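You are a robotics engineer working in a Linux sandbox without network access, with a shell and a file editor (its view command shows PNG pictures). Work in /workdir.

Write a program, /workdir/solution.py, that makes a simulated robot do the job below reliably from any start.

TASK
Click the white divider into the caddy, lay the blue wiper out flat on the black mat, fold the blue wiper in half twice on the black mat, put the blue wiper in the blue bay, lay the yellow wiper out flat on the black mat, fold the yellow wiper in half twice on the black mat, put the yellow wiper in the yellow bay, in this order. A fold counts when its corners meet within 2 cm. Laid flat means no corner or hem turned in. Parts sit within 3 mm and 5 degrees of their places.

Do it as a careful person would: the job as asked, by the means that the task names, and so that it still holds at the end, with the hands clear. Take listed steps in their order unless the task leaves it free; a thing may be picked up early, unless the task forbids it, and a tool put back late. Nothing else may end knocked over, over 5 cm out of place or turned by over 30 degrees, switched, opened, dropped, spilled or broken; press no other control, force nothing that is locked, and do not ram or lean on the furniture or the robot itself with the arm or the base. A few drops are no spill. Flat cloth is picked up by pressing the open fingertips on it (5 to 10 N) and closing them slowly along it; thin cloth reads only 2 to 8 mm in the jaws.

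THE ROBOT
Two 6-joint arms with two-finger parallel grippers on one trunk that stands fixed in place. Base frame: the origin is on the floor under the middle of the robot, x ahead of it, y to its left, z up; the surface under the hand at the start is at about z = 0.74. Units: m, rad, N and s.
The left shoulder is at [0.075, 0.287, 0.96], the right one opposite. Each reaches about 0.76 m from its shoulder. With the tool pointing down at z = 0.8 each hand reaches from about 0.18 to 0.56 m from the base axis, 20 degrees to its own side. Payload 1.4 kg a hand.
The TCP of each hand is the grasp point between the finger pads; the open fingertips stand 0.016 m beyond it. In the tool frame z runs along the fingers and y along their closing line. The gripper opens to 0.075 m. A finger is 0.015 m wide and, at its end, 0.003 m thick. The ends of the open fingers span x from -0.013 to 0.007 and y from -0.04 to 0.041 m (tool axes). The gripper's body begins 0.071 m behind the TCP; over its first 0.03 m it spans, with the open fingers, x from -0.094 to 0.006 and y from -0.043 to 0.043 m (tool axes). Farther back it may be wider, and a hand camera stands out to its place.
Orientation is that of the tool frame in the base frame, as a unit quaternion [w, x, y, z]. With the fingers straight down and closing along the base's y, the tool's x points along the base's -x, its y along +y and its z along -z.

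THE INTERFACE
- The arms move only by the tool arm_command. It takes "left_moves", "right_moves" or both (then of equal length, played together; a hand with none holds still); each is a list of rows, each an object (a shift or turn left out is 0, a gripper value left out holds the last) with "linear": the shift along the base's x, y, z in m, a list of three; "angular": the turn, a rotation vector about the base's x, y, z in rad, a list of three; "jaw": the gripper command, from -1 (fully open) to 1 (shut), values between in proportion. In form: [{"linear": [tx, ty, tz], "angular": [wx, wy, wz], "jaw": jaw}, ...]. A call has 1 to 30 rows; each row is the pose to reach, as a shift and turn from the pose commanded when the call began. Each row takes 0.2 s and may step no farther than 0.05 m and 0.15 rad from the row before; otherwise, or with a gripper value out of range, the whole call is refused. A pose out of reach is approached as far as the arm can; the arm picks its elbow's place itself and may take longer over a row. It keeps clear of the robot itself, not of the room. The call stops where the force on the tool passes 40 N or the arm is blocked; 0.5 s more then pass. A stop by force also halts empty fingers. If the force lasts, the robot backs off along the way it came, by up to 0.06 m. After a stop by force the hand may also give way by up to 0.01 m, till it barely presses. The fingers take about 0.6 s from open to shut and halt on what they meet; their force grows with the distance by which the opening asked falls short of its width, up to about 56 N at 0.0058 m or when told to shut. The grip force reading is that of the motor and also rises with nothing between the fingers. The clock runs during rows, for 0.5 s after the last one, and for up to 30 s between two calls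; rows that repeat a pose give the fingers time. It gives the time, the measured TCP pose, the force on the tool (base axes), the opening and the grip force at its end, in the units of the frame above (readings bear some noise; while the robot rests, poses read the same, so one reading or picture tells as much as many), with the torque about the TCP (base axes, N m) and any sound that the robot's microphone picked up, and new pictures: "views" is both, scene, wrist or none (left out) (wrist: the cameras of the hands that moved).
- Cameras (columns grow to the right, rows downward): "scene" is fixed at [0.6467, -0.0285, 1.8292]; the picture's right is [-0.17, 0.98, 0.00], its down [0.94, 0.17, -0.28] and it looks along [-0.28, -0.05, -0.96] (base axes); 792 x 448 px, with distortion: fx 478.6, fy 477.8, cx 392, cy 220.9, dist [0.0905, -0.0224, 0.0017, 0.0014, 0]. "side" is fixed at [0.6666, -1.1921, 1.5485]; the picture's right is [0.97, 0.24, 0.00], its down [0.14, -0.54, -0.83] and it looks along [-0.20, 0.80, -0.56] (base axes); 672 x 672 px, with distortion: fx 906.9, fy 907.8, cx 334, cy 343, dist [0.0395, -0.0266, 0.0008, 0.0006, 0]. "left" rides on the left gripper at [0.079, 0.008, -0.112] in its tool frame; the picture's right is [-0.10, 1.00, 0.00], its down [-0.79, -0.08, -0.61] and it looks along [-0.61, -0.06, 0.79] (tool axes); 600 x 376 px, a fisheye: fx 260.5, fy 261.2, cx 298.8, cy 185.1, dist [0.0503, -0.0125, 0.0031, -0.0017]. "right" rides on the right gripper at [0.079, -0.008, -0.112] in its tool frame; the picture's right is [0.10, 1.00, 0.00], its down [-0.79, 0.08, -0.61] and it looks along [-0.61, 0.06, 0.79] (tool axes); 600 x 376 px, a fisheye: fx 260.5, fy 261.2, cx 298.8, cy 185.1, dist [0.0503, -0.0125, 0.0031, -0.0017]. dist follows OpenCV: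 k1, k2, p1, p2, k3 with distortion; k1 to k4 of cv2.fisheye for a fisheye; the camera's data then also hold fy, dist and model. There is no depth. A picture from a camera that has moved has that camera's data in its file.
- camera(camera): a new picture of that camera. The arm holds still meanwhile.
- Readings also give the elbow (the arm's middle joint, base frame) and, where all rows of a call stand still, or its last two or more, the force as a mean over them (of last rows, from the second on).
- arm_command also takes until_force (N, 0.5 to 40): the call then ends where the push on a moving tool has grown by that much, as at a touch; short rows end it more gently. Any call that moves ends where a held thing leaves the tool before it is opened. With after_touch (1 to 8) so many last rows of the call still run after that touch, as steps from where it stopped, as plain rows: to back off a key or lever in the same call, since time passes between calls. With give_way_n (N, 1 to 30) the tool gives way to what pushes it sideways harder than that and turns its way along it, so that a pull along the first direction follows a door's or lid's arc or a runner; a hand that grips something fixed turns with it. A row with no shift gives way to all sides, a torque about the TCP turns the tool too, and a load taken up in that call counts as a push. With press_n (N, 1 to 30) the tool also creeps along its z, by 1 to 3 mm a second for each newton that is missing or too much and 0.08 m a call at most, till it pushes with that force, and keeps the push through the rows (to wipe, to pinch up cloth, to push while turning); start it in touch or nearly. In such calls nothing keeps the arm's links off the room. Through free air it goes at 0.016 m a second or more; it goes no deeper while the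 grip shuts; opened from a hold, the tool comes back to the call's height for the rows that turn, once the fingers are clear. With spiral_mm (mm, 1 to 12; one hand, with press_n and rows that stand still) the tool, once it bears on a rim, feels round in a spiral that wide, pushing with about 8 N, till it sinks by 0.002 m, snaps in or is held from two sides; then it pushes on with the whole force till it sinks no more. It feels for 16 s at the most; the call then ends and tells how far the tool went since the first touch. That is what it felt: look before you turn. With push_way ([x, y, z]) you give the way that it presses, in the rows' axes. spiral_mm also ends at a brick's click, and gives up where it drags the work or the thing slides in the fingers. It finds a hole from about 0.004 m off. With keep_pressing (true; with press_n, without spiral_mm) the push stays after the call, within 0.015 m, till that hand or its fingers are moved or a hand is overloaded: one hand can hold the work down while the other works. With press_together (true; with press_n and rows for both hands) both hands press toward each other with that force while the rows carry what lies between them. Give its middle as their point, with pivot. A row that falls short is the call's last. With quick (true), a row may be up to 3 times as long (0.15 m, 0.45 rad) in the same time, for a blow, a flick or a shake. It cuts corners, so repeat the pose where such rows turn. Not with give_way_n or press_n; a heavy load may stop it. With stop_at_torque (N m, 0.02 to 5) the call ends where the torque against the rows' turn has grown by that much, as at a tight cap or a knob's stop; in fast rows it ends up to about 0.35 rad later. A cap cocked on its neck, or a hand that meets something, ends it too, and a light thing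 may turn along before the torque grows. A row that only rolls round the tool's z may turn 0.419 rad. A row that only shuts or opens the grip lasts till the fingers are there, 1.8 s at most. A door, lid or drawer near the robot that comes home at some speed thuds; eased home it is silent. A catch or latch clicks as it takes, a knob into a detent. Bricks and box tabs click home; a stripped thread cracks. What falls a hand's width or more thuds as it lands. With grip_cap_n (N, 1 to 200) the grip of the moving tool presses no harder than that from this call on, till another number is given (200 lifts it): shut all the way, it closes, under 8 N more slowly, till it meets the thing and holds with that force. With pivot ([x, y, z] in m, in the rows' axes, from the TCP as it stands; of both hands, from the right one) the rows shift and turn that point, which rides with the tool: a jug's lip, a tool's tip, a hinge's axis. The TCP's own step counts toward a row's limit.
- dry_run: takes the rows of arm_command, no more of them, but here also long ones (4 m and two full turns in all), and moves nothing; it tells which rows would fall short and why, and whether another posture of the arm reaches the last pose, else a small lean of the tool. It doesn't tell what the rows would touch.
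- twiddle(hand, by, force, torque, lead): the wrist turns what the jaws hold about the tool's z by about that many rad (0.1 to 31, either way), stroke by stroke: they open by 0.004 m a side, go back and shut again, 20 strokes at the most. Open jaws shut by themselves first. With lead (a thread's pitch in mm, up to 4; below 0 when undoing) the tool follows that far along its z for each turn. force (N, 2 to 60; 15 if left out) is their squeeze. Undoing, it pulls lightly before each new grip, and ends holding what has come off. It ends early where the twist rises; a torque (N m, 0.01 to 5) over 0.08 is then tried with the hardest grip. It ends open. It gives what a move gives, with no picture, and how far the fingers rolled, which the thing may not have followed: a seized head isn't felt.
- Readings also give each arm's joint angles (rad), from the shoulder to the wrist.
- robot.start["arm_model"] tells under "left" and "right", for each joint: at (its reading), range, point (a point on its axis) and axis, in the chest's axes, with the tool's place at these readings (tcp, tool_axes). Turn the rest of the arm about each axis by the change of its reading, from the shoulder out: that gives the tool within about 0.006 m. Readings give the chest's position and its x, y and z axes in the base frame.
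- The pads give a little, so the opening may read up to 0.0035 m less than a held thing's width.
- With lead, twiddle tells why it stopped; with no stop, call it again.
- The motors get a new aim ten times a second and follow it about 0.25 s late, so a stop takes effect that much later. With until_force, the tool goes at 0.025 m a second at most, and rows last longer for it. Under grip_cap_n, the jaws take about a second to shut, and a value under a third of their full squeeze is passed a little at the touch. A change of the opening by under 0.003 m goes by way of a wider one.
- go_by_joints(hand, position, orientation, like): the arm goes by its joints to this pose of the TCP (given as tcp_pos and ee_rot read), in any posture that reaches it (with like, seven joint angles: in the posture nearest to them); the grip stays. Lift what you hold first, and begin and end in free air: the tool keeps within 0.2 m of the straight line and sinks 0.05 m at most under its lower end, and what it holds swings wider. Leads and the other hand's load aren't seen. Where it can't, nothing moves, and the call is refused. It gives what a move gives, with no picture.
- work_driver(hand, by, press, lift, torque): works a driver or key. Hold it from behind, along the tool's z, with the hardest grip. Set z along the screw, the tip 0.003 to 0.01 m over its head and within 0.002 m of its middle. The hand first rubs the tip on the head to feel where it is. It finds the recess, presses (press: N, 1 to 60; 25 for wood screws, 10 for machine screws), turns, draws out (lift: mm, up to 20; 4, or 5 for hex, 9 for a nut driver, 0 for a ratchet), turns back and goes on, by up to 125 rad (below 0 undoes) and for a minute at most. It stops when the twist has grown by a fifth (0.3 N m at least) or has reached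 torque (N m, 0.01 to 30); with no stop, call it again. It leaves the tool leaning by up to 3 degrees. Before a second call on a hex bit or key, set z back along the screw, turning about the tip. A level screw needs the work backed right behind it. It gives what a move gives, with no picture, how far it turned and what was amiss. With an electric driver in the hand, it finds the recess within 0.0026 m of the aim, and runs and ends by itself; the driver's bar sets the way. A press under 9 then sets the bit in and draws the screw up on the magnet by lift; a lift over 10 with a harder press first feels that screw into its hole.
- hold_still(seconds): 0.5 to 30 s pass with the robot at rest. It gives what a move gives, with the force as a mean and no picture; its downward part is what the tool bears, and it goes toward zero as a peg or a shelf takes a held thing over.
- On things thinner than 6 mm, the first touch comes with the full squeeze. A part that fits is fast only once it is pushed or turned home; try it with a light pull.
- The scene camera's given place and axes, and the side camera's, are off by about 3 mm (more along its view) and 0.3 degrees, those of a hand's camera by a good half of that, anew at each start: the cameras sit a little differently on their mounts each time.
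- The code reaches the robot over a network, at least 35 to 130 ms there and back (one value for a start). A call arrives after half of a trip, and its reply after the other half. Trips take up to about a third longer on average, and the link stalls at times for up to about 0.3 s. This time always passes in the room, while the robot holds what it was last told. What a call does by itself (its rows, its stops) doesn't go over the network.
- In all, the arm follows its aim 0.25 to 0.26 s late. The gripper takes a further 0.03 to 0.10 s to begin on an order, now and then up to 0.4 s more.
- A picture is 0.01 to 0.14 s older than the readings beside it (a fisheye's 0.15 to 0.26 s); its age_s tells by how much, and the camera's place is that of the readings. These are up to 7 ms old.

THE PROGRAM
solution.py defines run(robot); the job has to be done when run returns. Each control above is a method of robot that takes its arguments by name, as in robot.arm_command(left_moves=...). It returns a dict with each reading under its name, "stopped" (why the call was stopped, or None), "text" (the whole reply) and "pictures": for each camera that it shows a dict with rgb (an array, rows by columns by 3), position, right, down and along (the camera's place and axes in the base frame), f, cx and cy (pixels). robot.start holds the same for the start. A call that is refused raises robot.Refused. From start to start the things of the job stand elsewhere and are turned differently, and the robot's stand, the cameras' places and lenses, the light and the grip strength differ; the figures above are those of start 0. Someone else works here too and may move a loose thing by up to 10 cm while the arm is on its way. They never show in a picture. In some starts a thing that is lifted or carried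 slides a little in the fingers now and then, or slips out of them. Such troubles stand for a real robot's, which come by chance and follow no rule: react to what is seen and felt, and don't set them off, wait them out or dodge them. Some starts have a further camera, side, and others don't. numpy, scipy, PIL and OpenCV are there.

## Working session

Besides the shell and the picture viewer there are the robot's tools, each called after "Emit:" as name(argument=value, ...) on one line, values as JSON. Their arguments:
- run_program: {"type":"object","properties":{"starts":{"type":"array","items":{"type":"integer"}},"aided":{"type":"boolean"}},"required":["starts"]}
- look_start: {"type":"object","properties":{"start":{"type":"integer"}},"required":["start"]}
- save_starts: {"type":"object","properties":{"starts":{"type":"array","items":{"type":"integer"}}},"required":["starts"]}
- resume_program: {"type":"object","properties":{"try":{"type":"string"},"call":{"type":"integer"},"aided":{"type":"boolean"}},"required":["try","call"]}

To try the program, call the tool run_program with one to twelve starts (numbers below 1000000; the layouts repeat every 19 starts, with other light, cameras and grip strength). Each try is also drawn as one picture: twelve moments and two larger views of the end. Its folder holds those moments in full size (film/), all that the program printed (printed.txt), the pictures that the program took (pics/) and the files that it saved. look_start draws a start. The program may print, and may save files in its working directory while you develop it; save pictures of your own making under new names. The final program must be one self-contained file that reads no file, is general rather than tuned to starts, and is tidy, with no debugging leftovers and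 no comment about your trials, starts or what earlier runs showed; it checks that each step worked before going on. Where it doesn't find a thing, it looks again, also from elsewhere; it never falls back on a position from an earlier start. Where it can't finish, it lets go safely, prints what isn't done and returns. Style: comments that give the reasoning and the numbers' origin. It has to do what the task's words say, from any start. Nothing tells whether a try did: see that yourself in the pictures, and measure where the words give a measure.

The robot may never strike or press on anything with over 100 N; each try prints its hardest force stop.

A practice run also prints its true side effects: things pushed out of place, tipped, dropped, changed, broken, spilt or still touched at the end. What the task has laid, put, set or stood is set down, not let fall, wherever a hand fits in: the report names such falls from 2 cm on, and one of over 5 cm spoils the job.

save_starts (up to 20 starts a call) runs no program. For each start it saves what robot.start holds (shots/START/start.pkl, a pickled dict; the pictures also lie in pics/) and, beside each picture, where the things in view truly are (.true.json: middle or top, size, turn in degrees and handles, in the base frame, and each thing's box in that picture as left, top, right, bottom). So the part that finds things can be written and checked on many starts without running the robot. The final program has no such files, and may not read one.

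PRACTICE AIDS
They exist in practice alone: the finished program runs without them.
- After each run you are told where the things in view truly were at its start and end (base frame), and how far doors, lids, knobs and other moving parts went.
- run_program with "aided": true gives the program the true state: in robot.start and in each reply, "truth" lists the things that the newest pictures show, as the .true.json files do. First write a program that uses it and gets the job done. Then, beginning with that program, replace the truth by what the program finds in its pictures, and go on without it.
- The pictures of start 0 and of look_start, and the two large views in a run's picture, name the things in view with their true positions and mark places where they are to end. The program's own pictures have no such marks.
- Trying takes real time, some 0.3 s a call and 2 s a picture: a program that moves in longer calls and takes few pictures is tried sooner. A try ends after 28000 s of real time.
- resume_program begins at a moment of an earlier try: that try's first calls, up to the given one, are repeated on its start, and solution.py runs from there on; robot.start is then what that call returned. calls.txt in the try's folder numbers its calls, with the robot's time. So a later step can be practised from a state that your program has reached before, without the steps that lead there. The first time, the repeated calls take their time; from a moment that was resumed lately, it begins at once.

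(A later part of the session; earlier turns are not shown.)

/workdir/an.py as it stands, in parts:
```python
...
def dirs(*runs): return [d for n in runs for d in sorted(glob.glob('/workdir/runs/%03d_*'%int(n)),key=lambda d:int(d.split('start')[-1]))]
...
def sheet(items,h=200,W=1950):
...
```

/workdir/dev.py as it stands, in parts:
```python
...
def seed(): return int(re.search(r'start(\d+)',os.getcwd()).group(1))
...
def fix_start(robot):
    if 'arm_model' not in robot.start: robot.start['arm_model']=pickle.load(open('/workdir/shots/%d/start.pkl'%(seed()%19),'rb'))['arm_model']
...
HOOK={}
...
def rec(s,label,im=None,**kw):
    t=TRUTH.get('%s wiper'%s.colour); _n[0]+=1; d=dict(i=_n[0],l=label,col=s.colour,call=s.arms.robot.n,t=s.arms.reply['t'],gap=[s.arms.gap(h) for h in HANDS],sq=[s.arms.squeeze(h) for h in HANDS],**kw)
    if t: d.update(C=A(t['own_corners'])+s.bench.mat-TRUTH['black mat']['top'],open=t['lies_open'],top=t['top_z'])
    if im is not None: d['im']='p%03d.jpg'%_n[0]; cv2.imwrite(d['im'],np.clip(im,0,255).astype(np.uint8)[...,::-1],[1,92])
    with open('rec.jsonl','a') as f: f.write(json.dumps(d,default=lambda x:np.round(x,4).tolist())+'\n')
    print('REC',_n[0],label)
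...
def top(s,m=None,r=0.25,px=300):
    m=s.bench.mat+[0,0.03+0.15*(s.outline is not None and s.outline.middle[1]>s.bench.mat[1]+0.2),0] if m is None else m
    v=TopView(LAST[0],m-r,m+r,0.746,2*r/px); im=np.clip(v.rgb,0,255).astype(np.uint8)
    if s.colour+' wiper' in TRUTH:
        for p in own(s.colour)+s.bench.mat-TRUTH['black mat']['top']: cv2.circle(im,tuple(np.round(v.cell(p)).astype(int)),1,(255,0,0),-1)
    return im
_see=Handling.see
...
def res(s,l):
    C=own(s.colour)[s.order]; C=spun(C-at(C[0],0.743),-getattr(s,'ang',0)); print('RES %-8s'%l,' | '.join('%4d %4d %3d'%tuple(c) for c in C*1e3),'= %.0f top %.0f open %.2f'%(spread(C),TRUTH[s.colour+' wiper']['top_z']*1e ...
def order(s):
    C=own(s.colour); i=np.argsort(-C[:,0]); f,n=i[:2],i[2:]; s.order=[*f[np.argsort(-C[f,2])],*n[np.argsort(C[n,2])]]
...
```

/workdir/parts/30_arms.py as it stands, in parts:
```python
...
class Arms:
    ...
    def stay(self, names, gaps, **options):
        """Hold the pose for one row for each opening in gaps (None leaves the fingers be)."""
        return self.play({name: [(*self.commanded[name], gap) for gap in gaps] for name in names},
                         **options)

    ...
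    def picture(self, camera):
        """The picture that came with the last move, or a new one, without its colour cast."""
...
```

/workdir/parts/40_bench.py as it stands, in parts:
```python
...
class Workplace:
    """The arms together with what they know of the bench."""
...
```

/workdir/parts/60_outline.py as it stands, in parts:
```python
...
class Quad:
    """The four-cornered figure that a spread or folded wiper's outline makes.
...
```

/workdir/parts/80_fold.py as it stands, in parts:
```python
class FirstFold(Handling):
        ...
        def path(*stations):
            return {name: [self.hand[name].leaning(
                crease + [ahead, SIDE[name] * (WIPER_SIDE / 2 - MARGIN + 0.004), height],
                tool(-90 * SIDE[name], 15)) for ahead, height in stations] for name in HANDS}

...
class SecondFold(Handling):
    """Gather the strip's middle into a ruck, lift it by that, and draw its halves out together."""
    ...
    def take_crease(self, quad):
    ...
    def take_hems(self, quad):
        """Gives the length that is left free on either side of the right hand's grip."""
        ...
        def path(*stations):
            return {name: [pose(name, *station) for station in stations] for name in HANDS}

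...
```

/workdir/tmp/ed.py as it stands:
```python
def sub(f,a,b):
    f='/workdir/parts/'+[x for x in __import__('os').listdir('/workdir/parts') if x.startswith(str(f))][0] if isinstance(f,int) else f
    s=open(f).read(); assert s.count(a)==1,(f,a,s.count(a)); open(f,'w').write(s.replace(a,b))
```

Emit:
resume_program(try="160_start2", call=102, aided=true)

```text
start 2: the program ran to its end; ended at 372 s after 27 calls; force stops 0; side effects: none; picture: runs/171_start2/film.png
truly, at the start (base frame, m): white divider middle [0.424, -0.333, 0.771], turned 2.0 degrees; blue wiper middle [0.321, 0.248, 0.762], its own corners [[0.276, 0.338, 0.741], [0.282, 0.236, 0.741], [0.331, 0.142, 0.741], [0.39, 0.315, 0.743]], 30% lying open; black mat top [0.47, -0.09, 0.743], turned -90.0 degrees; blue bay top [0.356, -0.46, 0.744], turned -90.0 degrees; yellow wiper middle [0.576, 0.195, 0.758], its own corners [[0.566, 0.26, 0.741], [0.625, 0.181, 0.741], [0.621, 0.081, 0.744], [0.458, 0.233, 0.741]], 33% lying open; yellow bay top [0.544, -0.46, 0.744], turned -90.0 degrees; wiper caddy middle [0.45, -0.46, 0.758], turned -90.0 degrees
truly, at the end (base frame, m): white divider middle [0.45, -0.46, 0.775], turned -90.0 degrees; blue wiper middle [0.375, -0.072, 0.753], its own corners [[0.452, -0.14, 0.744], [0.425, -0.145, 0.744], [0.412, -0.129, 0.748], [0.427, -0.15, 0.744]], 25% lying open; black mat top [0.47, -0.09, 0.743], turned -90.0 degrees; blue bay top [0.356, -0.46, 0.744], turned -90.0 degrees; yellow wiper middle [0.576, 0.195, 0.758], its own corners [[0.566, 0.26, 0.741], [0.625, 0.181, 0.741], [0.621, 0.081, 0.744], [0.458, 0.233, 0.741]], 33% lying open; yellow bay top [0.544, -0.46, 0.744], turned -90.0 degrees; wiper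 caddy middle [0.45, -0.46, 0.758], turned -90.0 degrees; folded blue t-shirt middle [0.452, 0.801, 0.769], turned -89.0 degrees
```

```bash
cd /workdir && ./res 169 170 171; python3 an.py runs 169,170,171 . 240
```

```text
169_start42
         ~^^^^^^^^^^^^
RES strip       0    0   3 |   11   -1   1 | -278    6   1 | -273    7   2 = 290 top 12 open 0.51
RES up          0    0  46 |    0    2  28 |  -41  -14  33 |  -33   -5  32 = 45 top 200 open 0.13
RES touch       0    0   4 |   17    6   1 |  -34  -12   1 |  -29   -2   2 = 55 top 130 open 0.15
RES half        0    0   3 |   17    4   1 |  -26  -19   1 |  -15  -14   1 = 50 top 117 open 0.17
    raise Trouble(otherwise)
dev.Trouble: a hand could not go on
170_start63
         ~^^^^^^^^^^^^
RES strip       0    0   7 |   -2    4   4 | -288   13   1 | -283   13   3 = 288 top 12 open 0.51
RES up          0    0  39 |   -9   14  34 |  -24   17  29 |  -45    6  37 = 46 top 226 open 0.12
RES touch       0    0   2 |   -4   16   2 |  -16   14   1 |  -53    4   1 = 54 top 149 open 0.16
RES half        0    0   3 |   -2   14   3 |   -6   12   1 |  -41    0   1 = 42 top 133 open 0.17
    raise Trouble(otherwise)
dev.Trouble: a hand could not go on
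171_start2
RES strip       0    0   2 |    6    3   1 | -279    8   1 | -284    7   6 = 290 top 10 open 0.50
RES up          0    0  46 |   -2   21  35 |  -16    3  35 |  -38   -2  33 = 44 top 209 open 0.13
RES touch       0    0   1 |    3   26   1 |  -16    3   3 |  -48  -12   1 = 65 top 140 open 0.16
RES half        0    0   1 |    4   26   1 |  -14    3   4 |  -34   -2   1 = 49 top 125 open 0.17
RES down        0    0   1 |   11   24   1 |   -4    2   2 |  -25    4   6 = 42 top 31 open 0.24
RES end         0    0   1 |   10   24   1 |   -4    2   1 |  -25    4   5 = 42 top 30 open 0.25
23:14:47
23:14:48
```

View /workdir/tmp/a.png

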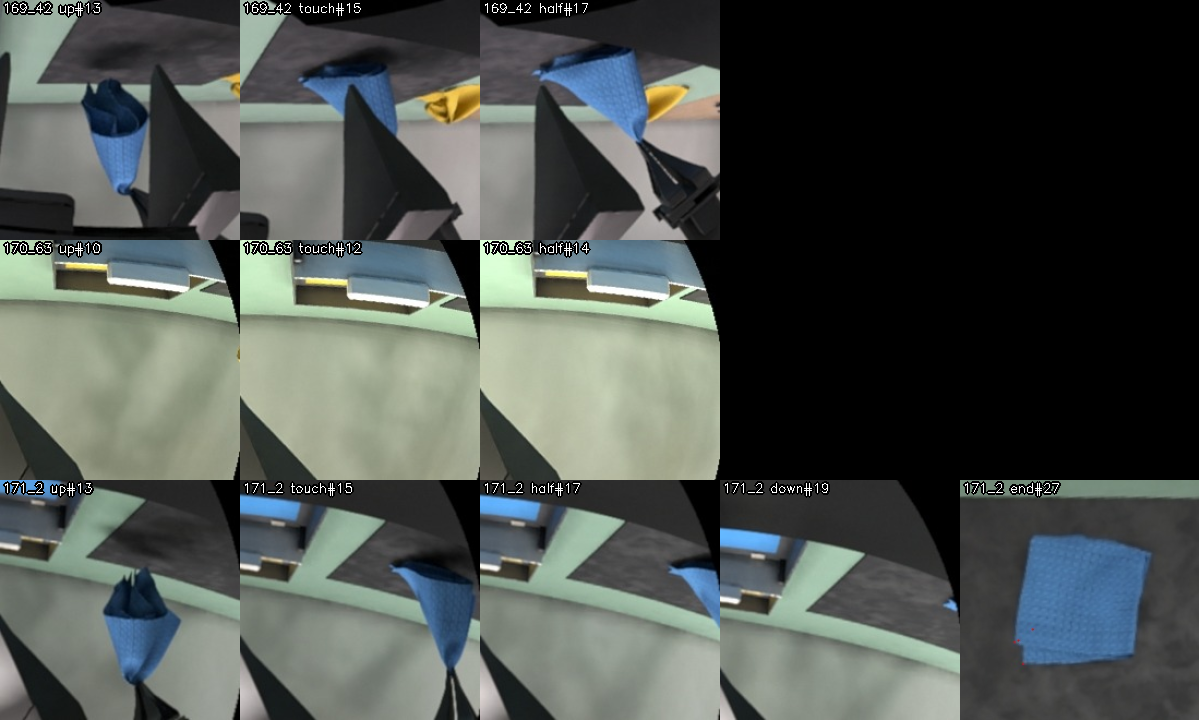

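```bash
cd /workdir && python3 an.py show 164 102y,105y,105b,109b,102b 'flat|fold1|tips|ruck|hung2|fold2' 190
```

```text
23:15:26
```

View /workdir/tmp/a.png

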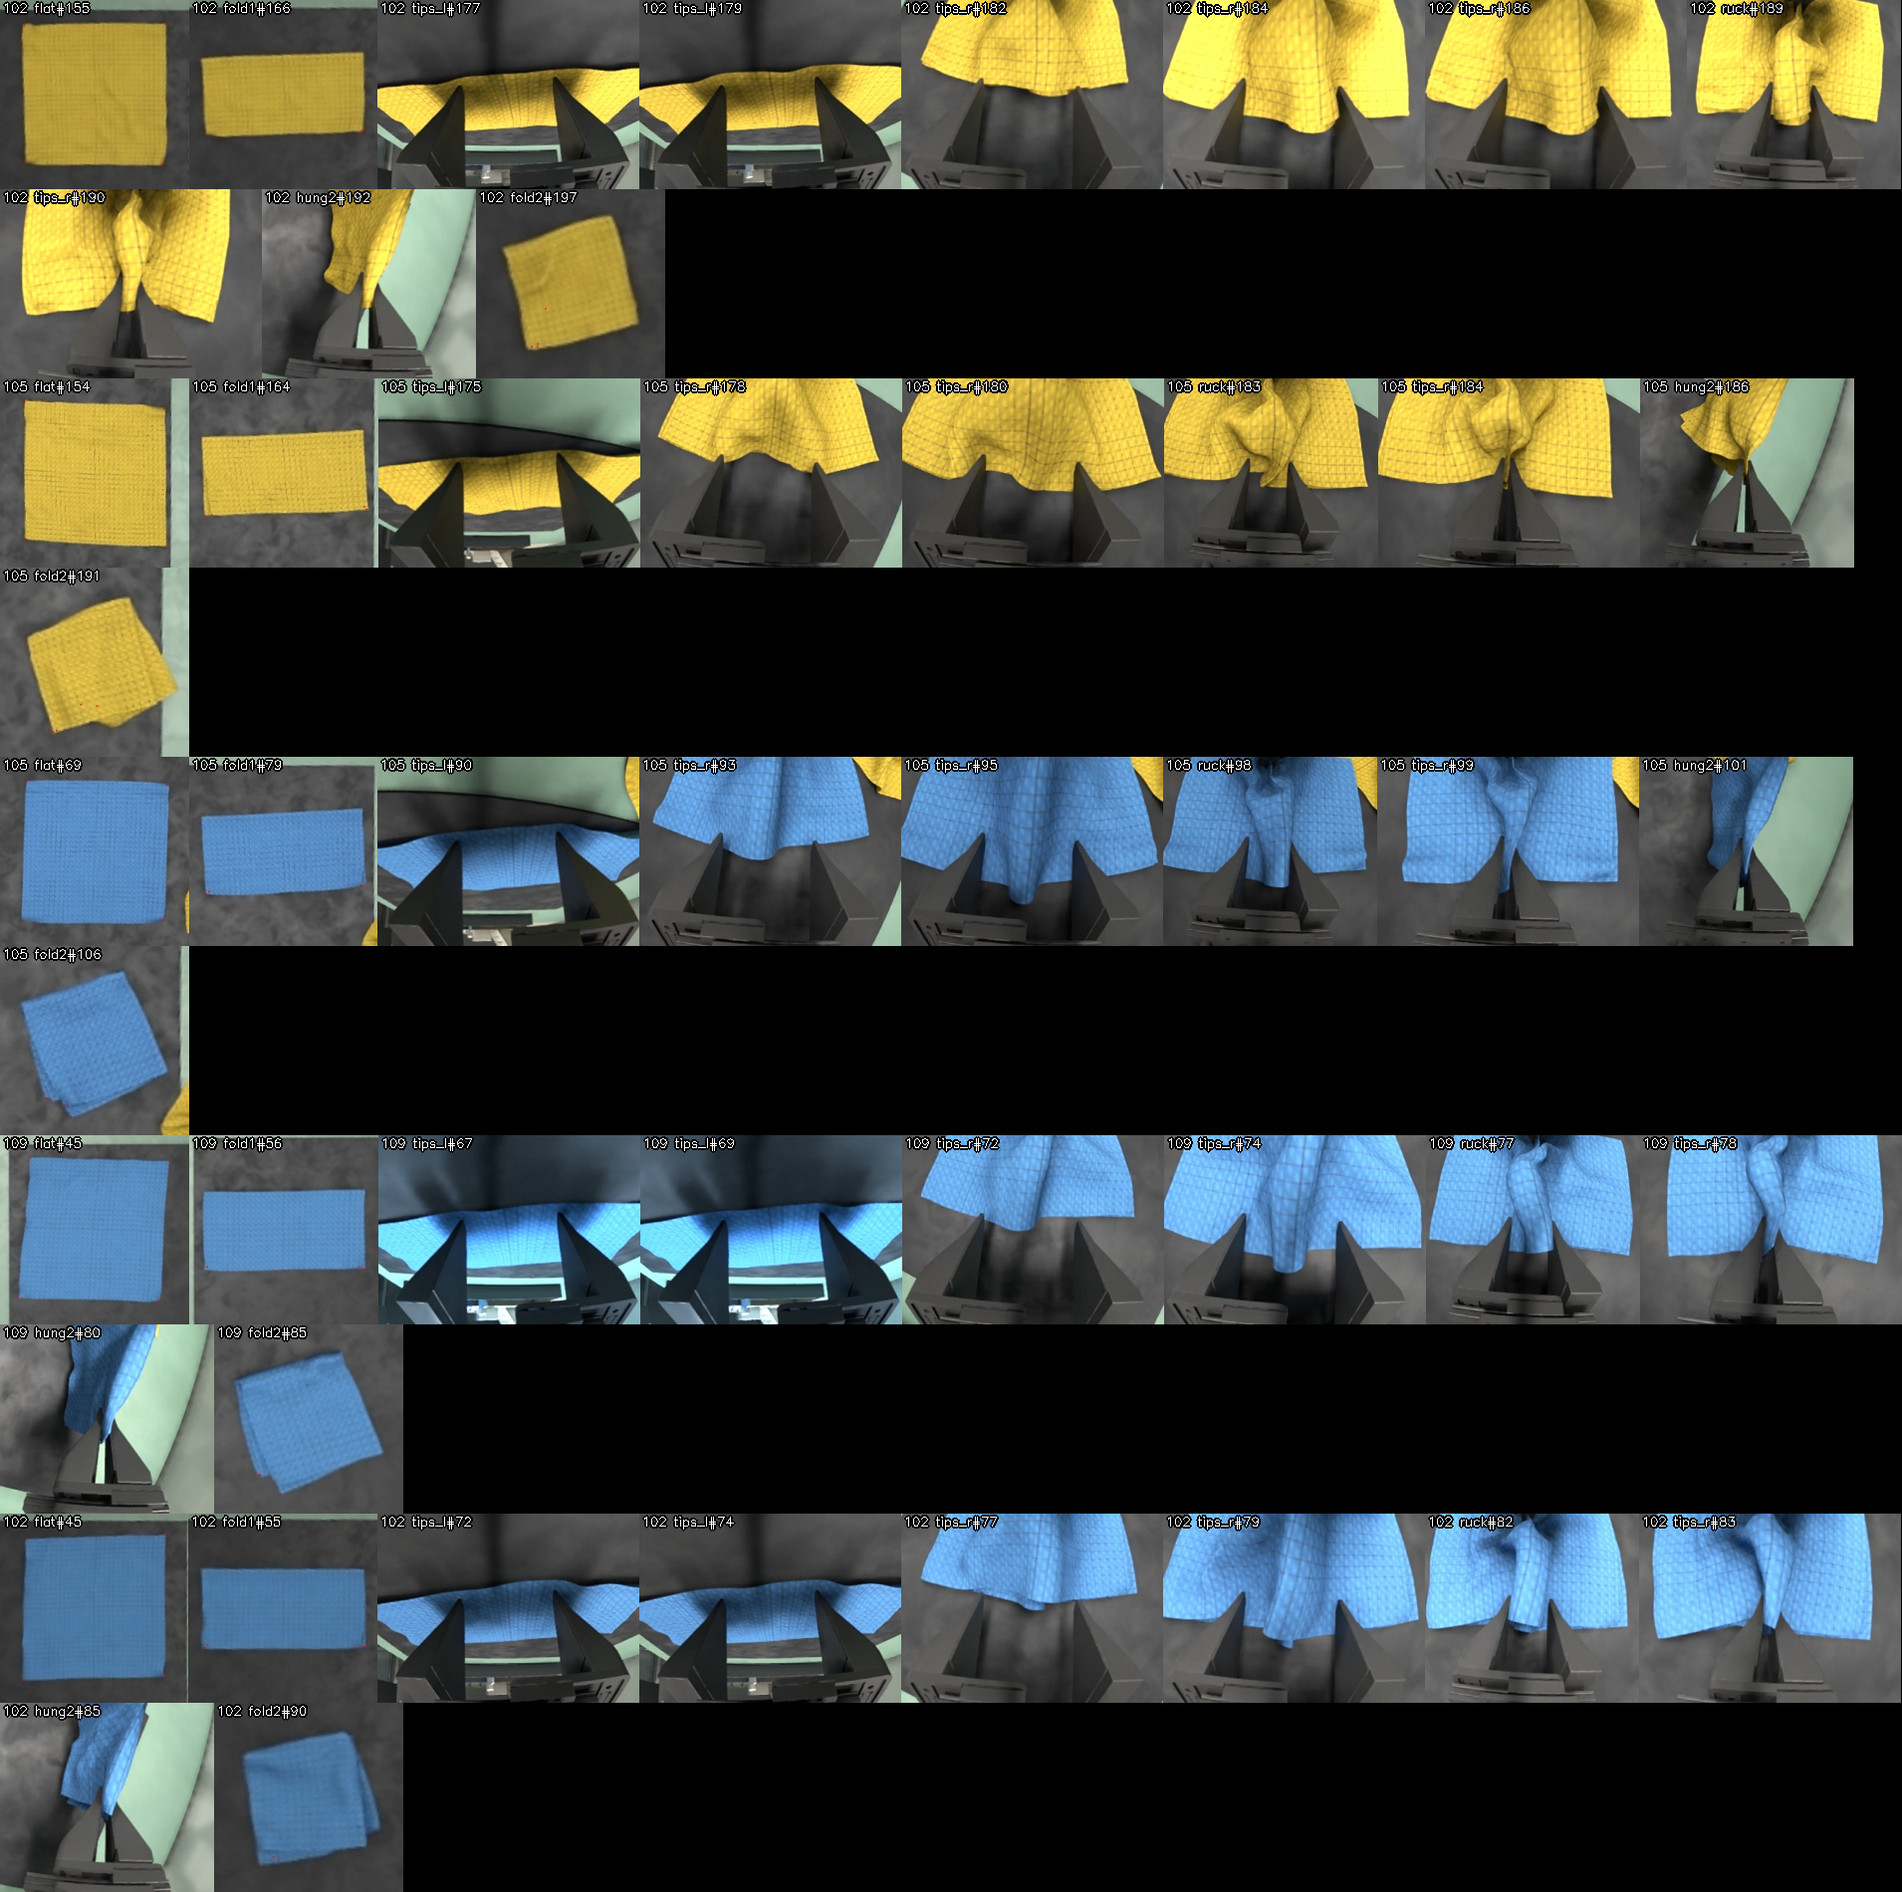

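```bash
cd /workdir && for d in runs/08[5-9]* runs/09[0-4]*; do echo "$(basename $d): $(grep -v '^#\|look\|SNAP\|>>\|TEST\|^$' $d/log.txt | tail -1 | cut -c1-130)"; done; python3 - <<'EOF'
import an,glob
it=[]
for n in (92,93,94,107,108,109):
    d=an.dirs(n)[0]; it+=[(f,str(n)) for f in sorted(glob.glob(d+'/s0*.png'))]+[None]
an.sheet(it,185)
EOF
```

```text
085_start2: dev.Trouble: the strip cannot be turned
086_start42:    TRUTH blue [[0.286, -0.11, 0.744], [0.329, -0.113, 0.744], [0.325, -0.114, 0.745], [0.297, -0.124, 0.748]] 0.27 0.772
087_start2:    TRUTH blue [[0.523, 0.003, 0.744], [0.359, -0.054, 0.744], [0.356, -0.053, 0.745], [0.367, -0.103, 0.744]] 0.26 0.788
088_start42:    TRUTH blue [[0.478, -0.019, 0.744], [0.35, -0.082, 0.746], [0.345, -0.079, 0.744], [0.351, -0.108, 0.755]] 0.23 0.791
089_start2:    TRUTH blue [[0.482, -0.109, 0.744], [0.449, -0.098, 0.744], [0.441, -0.105, 0.744], [0.472, -0.111, 0.745]] 0.3 0.766
090_start42:    TRUTH blue [[0.495, -0.11, 0.744], [0.463, -0.106, 0.744], [0.453, -0.112, 0.746], [0.483, -0.109, 0.746]] 0.28 0.766
091_start63:    TRUTH yellow [[0.479, -0.05, 0.75], [0.421, -0.056, 0.75], [0.444, -0.049, 0.744], [0.477, -0.046, 0.747]] 0.3 0.764
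092_start2:    TRUTH blue [[0.464, -0.101, 0.744], [0.447, -0.111, 0.748], [0.443, -0.116, 0.744], [0.448, -0.107, 0.75]] 0.26 0.78
093_start42:    TRUTH blue [[0.463, -0.118, 0.749], [0.459, -0.111, 0.744], [0.438, -0.109, 0.755], [0.447, -0.118, 0.756]] 0.24 0.777
094_start63: dev.Trouble: a hand could not get to the ruck
```

View /workdir/tmp/a.png

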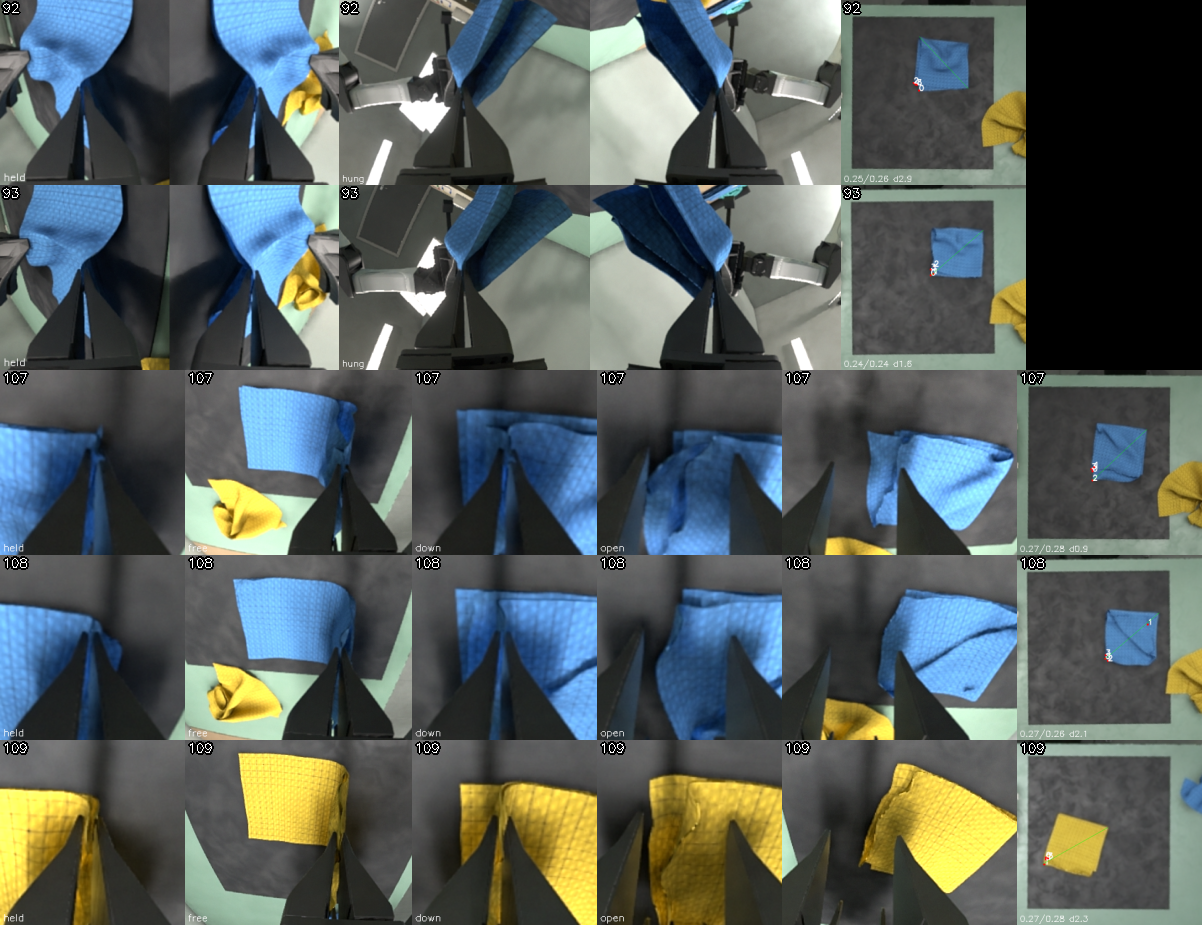

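```bash
cd /workdir && cat >> dev.py <<'EOF'
def fold2_bed(robot,**kw):
    fix_start(robot); s=SecondFold(Workplace(robot),kw.pop('col','yellow' if seed()==63 else 'blue')); P.update(kw)
    q=Quad(_see(s)); order(s); res(s,'strip'); s.ang=q.angle
    def w(l): return lambda s,*a:(rec(s,l,s.arms.picture('right')['rgb'][20:320,130:470]),res(s,l))
    HOOK.update(ruck=w('ruck'),held=w('held'),hung2=w('hung2'),down=w('down')); del HOOK['tips']
    s.take_crease(q); s.lay(q,s.take_hems(q)); _see(s); rec(s,'end',top(s,s.outline.middle,0.12)); res(s,'end'); return s
EOF
python3 - <<'EOF'
import sys; sys.path.insert(0,'/workdir/tmp')
from ed import sub
sub(80,'''[0.022, 0.014, *[P["hold"]] * 3]''','''[*np.linspace(0.036, P["hold"], 4)[1:], P["hold"], P["hold"]]''')
sub(80,'''arms.stay(HANDS, [0.014, 0.028, 0.028])''','''arms.stay(HANDS, [0.022, 0.032, 0.032])''')
EOF
cat > solution.py <<'EOF'
import sys; sys.path.insert(0,'/workdir')
from dev import *
@guard
def run(robot): fold2_bed(robot,hold={42:0.012,63:0.016,2:0.014}[seed()],bias=0.004)
EOF
```

```text
(no output)
```

Emit:
resume_program(try="159_start42", call=78, aided=true)

```text
start 42: the program ran to its end; ended at 312 s after 26 calls; force stops 0; side effects: none; picture: runs/172_start42/film.png
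truly, at the start (base frame, m): white divider middle [0.428, -0.382, 0.771], turned -3.0 degrees; blue wiper middle [0.319, 0.212, 0.76], its own corners [[0.259, 0.302, 0.741], [0.279, 0.21, 0.741], [0.308, 0.121, 0.741], [0.396, 0.278, 0.743]], 29% lying open; black mat top [0.47, -0.14, 0.743], turned -90.0 degrees; blue bay top [0.356, -0.51, 0.744], turned -90.0 degrees; yellow wiper middle [0.588, 0.162, 0.758], its own corners [[0.612, 0.222, 0.743], [0.636, 0.136, 0.741], [0.6, 0.046, 0.745], [0.488, 0.24, 0.741]], 32% lying open; yellow bay top [0.544, -0.51, 0.744], turned -90.0 degrees; wiper caddy middle [0.45, -0.51, 0.758], turned -90.0 degrees
truly, at the end (base frame, m): white divider middle [0.45, -0.51, 0.775], turned -90.0 degrees; blue wiper middle [0.49, -0.06, 0.75], its own corners [[0.584, -0.099, 0.744], [0.573, -0.093, 0.744], [0.547, -0.122, 0.755], [0.541, -0.13, 0.744]], 28% lying open; black mat top [0.47, -0.14, 0.743], turned -90.0 degrees; blue bay top [0.356, -0.51, 0.744], turned -90.0 degrees; yellow wiper middle [0.588, 0.162, 0.758], its own corners [[0.612, 0.222, 0.743], [0.636, 0.136, 0.741], [0.6, 0.046, 0.745], [0.488, 0.24, 0.741]], 32% lying open; yellow bay top [0.544, -0.51, 0.744], turned -90.0 degrees; wiper caddy middle [0.45, -0.51, 0.758], turned -90.0 degrees; folded blue t-shirt middle [0.452, 0.751, 0.769], turned -89.0 degrees; folded blue t-shirt middle [0.46, 0.742, 0.749], turned -91.0 degrees
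```

Emit:
resume_program(try="158_start63", call=75, aided=true)

```text
start 63: the program ran to its end; ended at 292 s after 24 calls; force stops 0; side effects: none; picture: runs/173_start63/film.png
truly, at the start (base frame, m): white divider middle [0.374, -0.18, 0.771], turned 0.0 degrees; blue wiper middle [0.258, 0.406, 0.758], its own corners [[0.194, 0.498, 0.741], [0.236, 0.398, 0.741], [0.264, 0.302, 0.741], [0.332, 0.482, 0.743]], 32% lying open; black mat top [0.42, 0.06, 0.743], turned -90.0 degrees; blue bay top [0.306, -0.31, 0.744], turned -90.0 degrees; yellow wiper middle [0.522, 0.423, 0.757], its own corners [[0.493, 0.494, 0.741], [0.582, 0.436, 0.741], [0.597, 0.344, 0.741], [0.404, 0.427, 0.741]], 34% lying open; yellow bay top [0.494, -0.31, 0.744], turned -90.0 degrees; wiper caddy middle [0.4, -0.31, 0.758], turned -90.0 degrees
truly, at the end (base frame, m): white divider middle [0.4, -0.31, 0.775], turned -90.0 degrees; blue wiper middle [0.258, 0.406, 0.758], its own corners [[0.194, 0.498, 0.741], [0.236, 0.398, 0.741], [0.264, 0.302, 0.741], [0.333, 0.481, 0.743]], 32% lying open; black mat top [0.42, 0.06, 0.743], turned -90.0 degrees; blue bay top [0.306, -0.31, 0.744], turned -90.0 degrees; yellow wiper middle [0.489, 0.023, 0.754], its own corners [[0.553, -0.048, 0.754], [0.515, -0.027, 0.744], [0.516, -0.008, 0.744], [0.568, -0.003, 0.747]], 26% lying open; yellow bay top [0.494, -0.31, 0.744], turned -90.0 degrees; wiper caddy middle [0.4, -0.31, 0.758], turned -90.0 degrees
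```

Emit:
resume_program(try="160_start2", call=102, aided=true)

```text
start 2: the program ran to its end; ended at 375 s after 26 calls; force stops 0; side effects: none; picture: runs/174_start2/film.png
truly, at the start (base frame, m): white divider middle [0.424, -0.333, 0.771], turned 2.0 degrees; blue wiper middle [0.321, 0.248, 0.762], its own corners [[0.276, 0.338, 0.741], [0.282, 0.236, 0.741], [0.331, 0.142, 0.741], [0.39, 0.315, 0.743]], 30% lying open; black mat top [0.47, -0.09, 0.743], turned -90.0 degrees; blue bay top [0.356, -0.46, 0.744], turned -90.0 degrees; yellow wiper middle [0.576, 0.195, 0.758], its own corners [[0.566, 0.26, 0.741], [0.625, 0.181, 0.741], [0.621, 0.081, 0.744], [0.458, 0.233, 0.741]], 33% lying open; yellow bay top [0.544, -0.46, 0.744], turned -90.0 degrees; wiper caddy middle [0.45, -0.46, 0.758], turned -90.0 degrees
truly, at the end (base frame, m): white divider middle [0.45, -0.46, 0.775], turned -90.0 degrees; blue wiper middle [0.495, -0.01, 0.756], its own corners [[0.565, -0.049, 0.744], [0.562, -0.041, 0.744], [0.536, -0.055, 0.744], [0.573, -0.055, 0.744]], 23% lying open; black mat top [0.47, -0.09, 0.743], turned -90.0 degrees; blue bay top [0.356, -0.46, 0.744], turned -90.0 degrees; yellow wiper middle [0.576, 0.195, 0.758], its own corners [[0.566, 0.26, 0.741], [0.625, 0.181, 0.741], [0.621, 0.081, 0.744], [0.458, 0.233, 0.741]], 33% lying open; yellow bay top [0.544, -0.46, 0.744], turned -90.0 degrees; wiper caddy middle [0.45, -0.46, 0.758], turned -90.0 degrees; folded blue t-shirt middle [0.452, 0.801, 0.769], turned -89.0 degrees
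```

```bash
cd /workdir && ./res 172 173 174; python3 an.py runs 172,173,174 . 270
```

```text
172_start42
RES strip       0    0   3 |   11   -1   1 | -278    6   1 | -273    7   2 = 290 top 12 open 0.51
RES ruck        0    0   3 |   14   -3   1 | -197   -3   5 | -194   -6   5 = 212 top 41 open 0.36
RES held        0    0   3 |   20   -3   1 | -173   -5   4 | -171   -7   4 = 194 top 44 open 0.35
RES hung2       0    0  36 |  -24   27   1 |   -9    8  20 |  -30   34   4 = 56 top 158 open 0.08
RES down        0    0   1 |   41   31   1 |    5    8  12 |   30   38   1 = 52 top 36 open 0.26
RES end         0    0   1 |   42   31   1 |    5    8  12 |   31   37   1 = 53 top 31 open 0.28
173_start63
RES strip       0    0   7 |   -2    4   4 | -288   13   1 | -283   13   3 = 288 top 12 open 0.51
RES ruck        0    0   9 |   -2    2   5 | -214   -5   1 | -210   -2   3 = 215 top 43 open 0.37
RES held        0    0   8 |   -2    2   5 | -193   -4   1 | -187   -2   3 = 194 top 45 open 0.35
RES hung2       0    0  20 |  -35   26   1 |  -89   46   1 |  -73   27   6 = 102 top 155 open 0.12
RES down        0    0  13 |   12   46   6 |  -38   39   1 |  -38   19   1 = 58 top 33 open 0.24
RES end         0    0  11 |   13   45   4 |  -38   38   1 |  -38   19   1 = 58 top 33 open 0.26
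174_start2
RES strip       0    0   2 |    6    3   1 | -279    8   1 | -284    7   6 = 290 top 10 open 0.50
RES ruck        0    0   3 |    7    2   1 | -201  -12   1 | -200  -12   8 = 210 top 41 open 0.34
RES held        0    0   3 |   11    4   1 | -182  -13   1 | -183  -14   7 = 197 top 43 open 0.32
RES hung2       0    0   1 |  -28   -8   1 |  -31   -2   1 |  -37   -5   1 = 38 top 152 open 0.13
RES down        0    0   3 |   -7    5   1 |  -10   12   1 |  -33    4   1 = 33 top 34 open 0.22
RES end         0    0   1 |   -8    5   1 |  -11   13   1 |  -36    0   1 = 37 top 36 open 0.23
23:23:40
23:23:40
```

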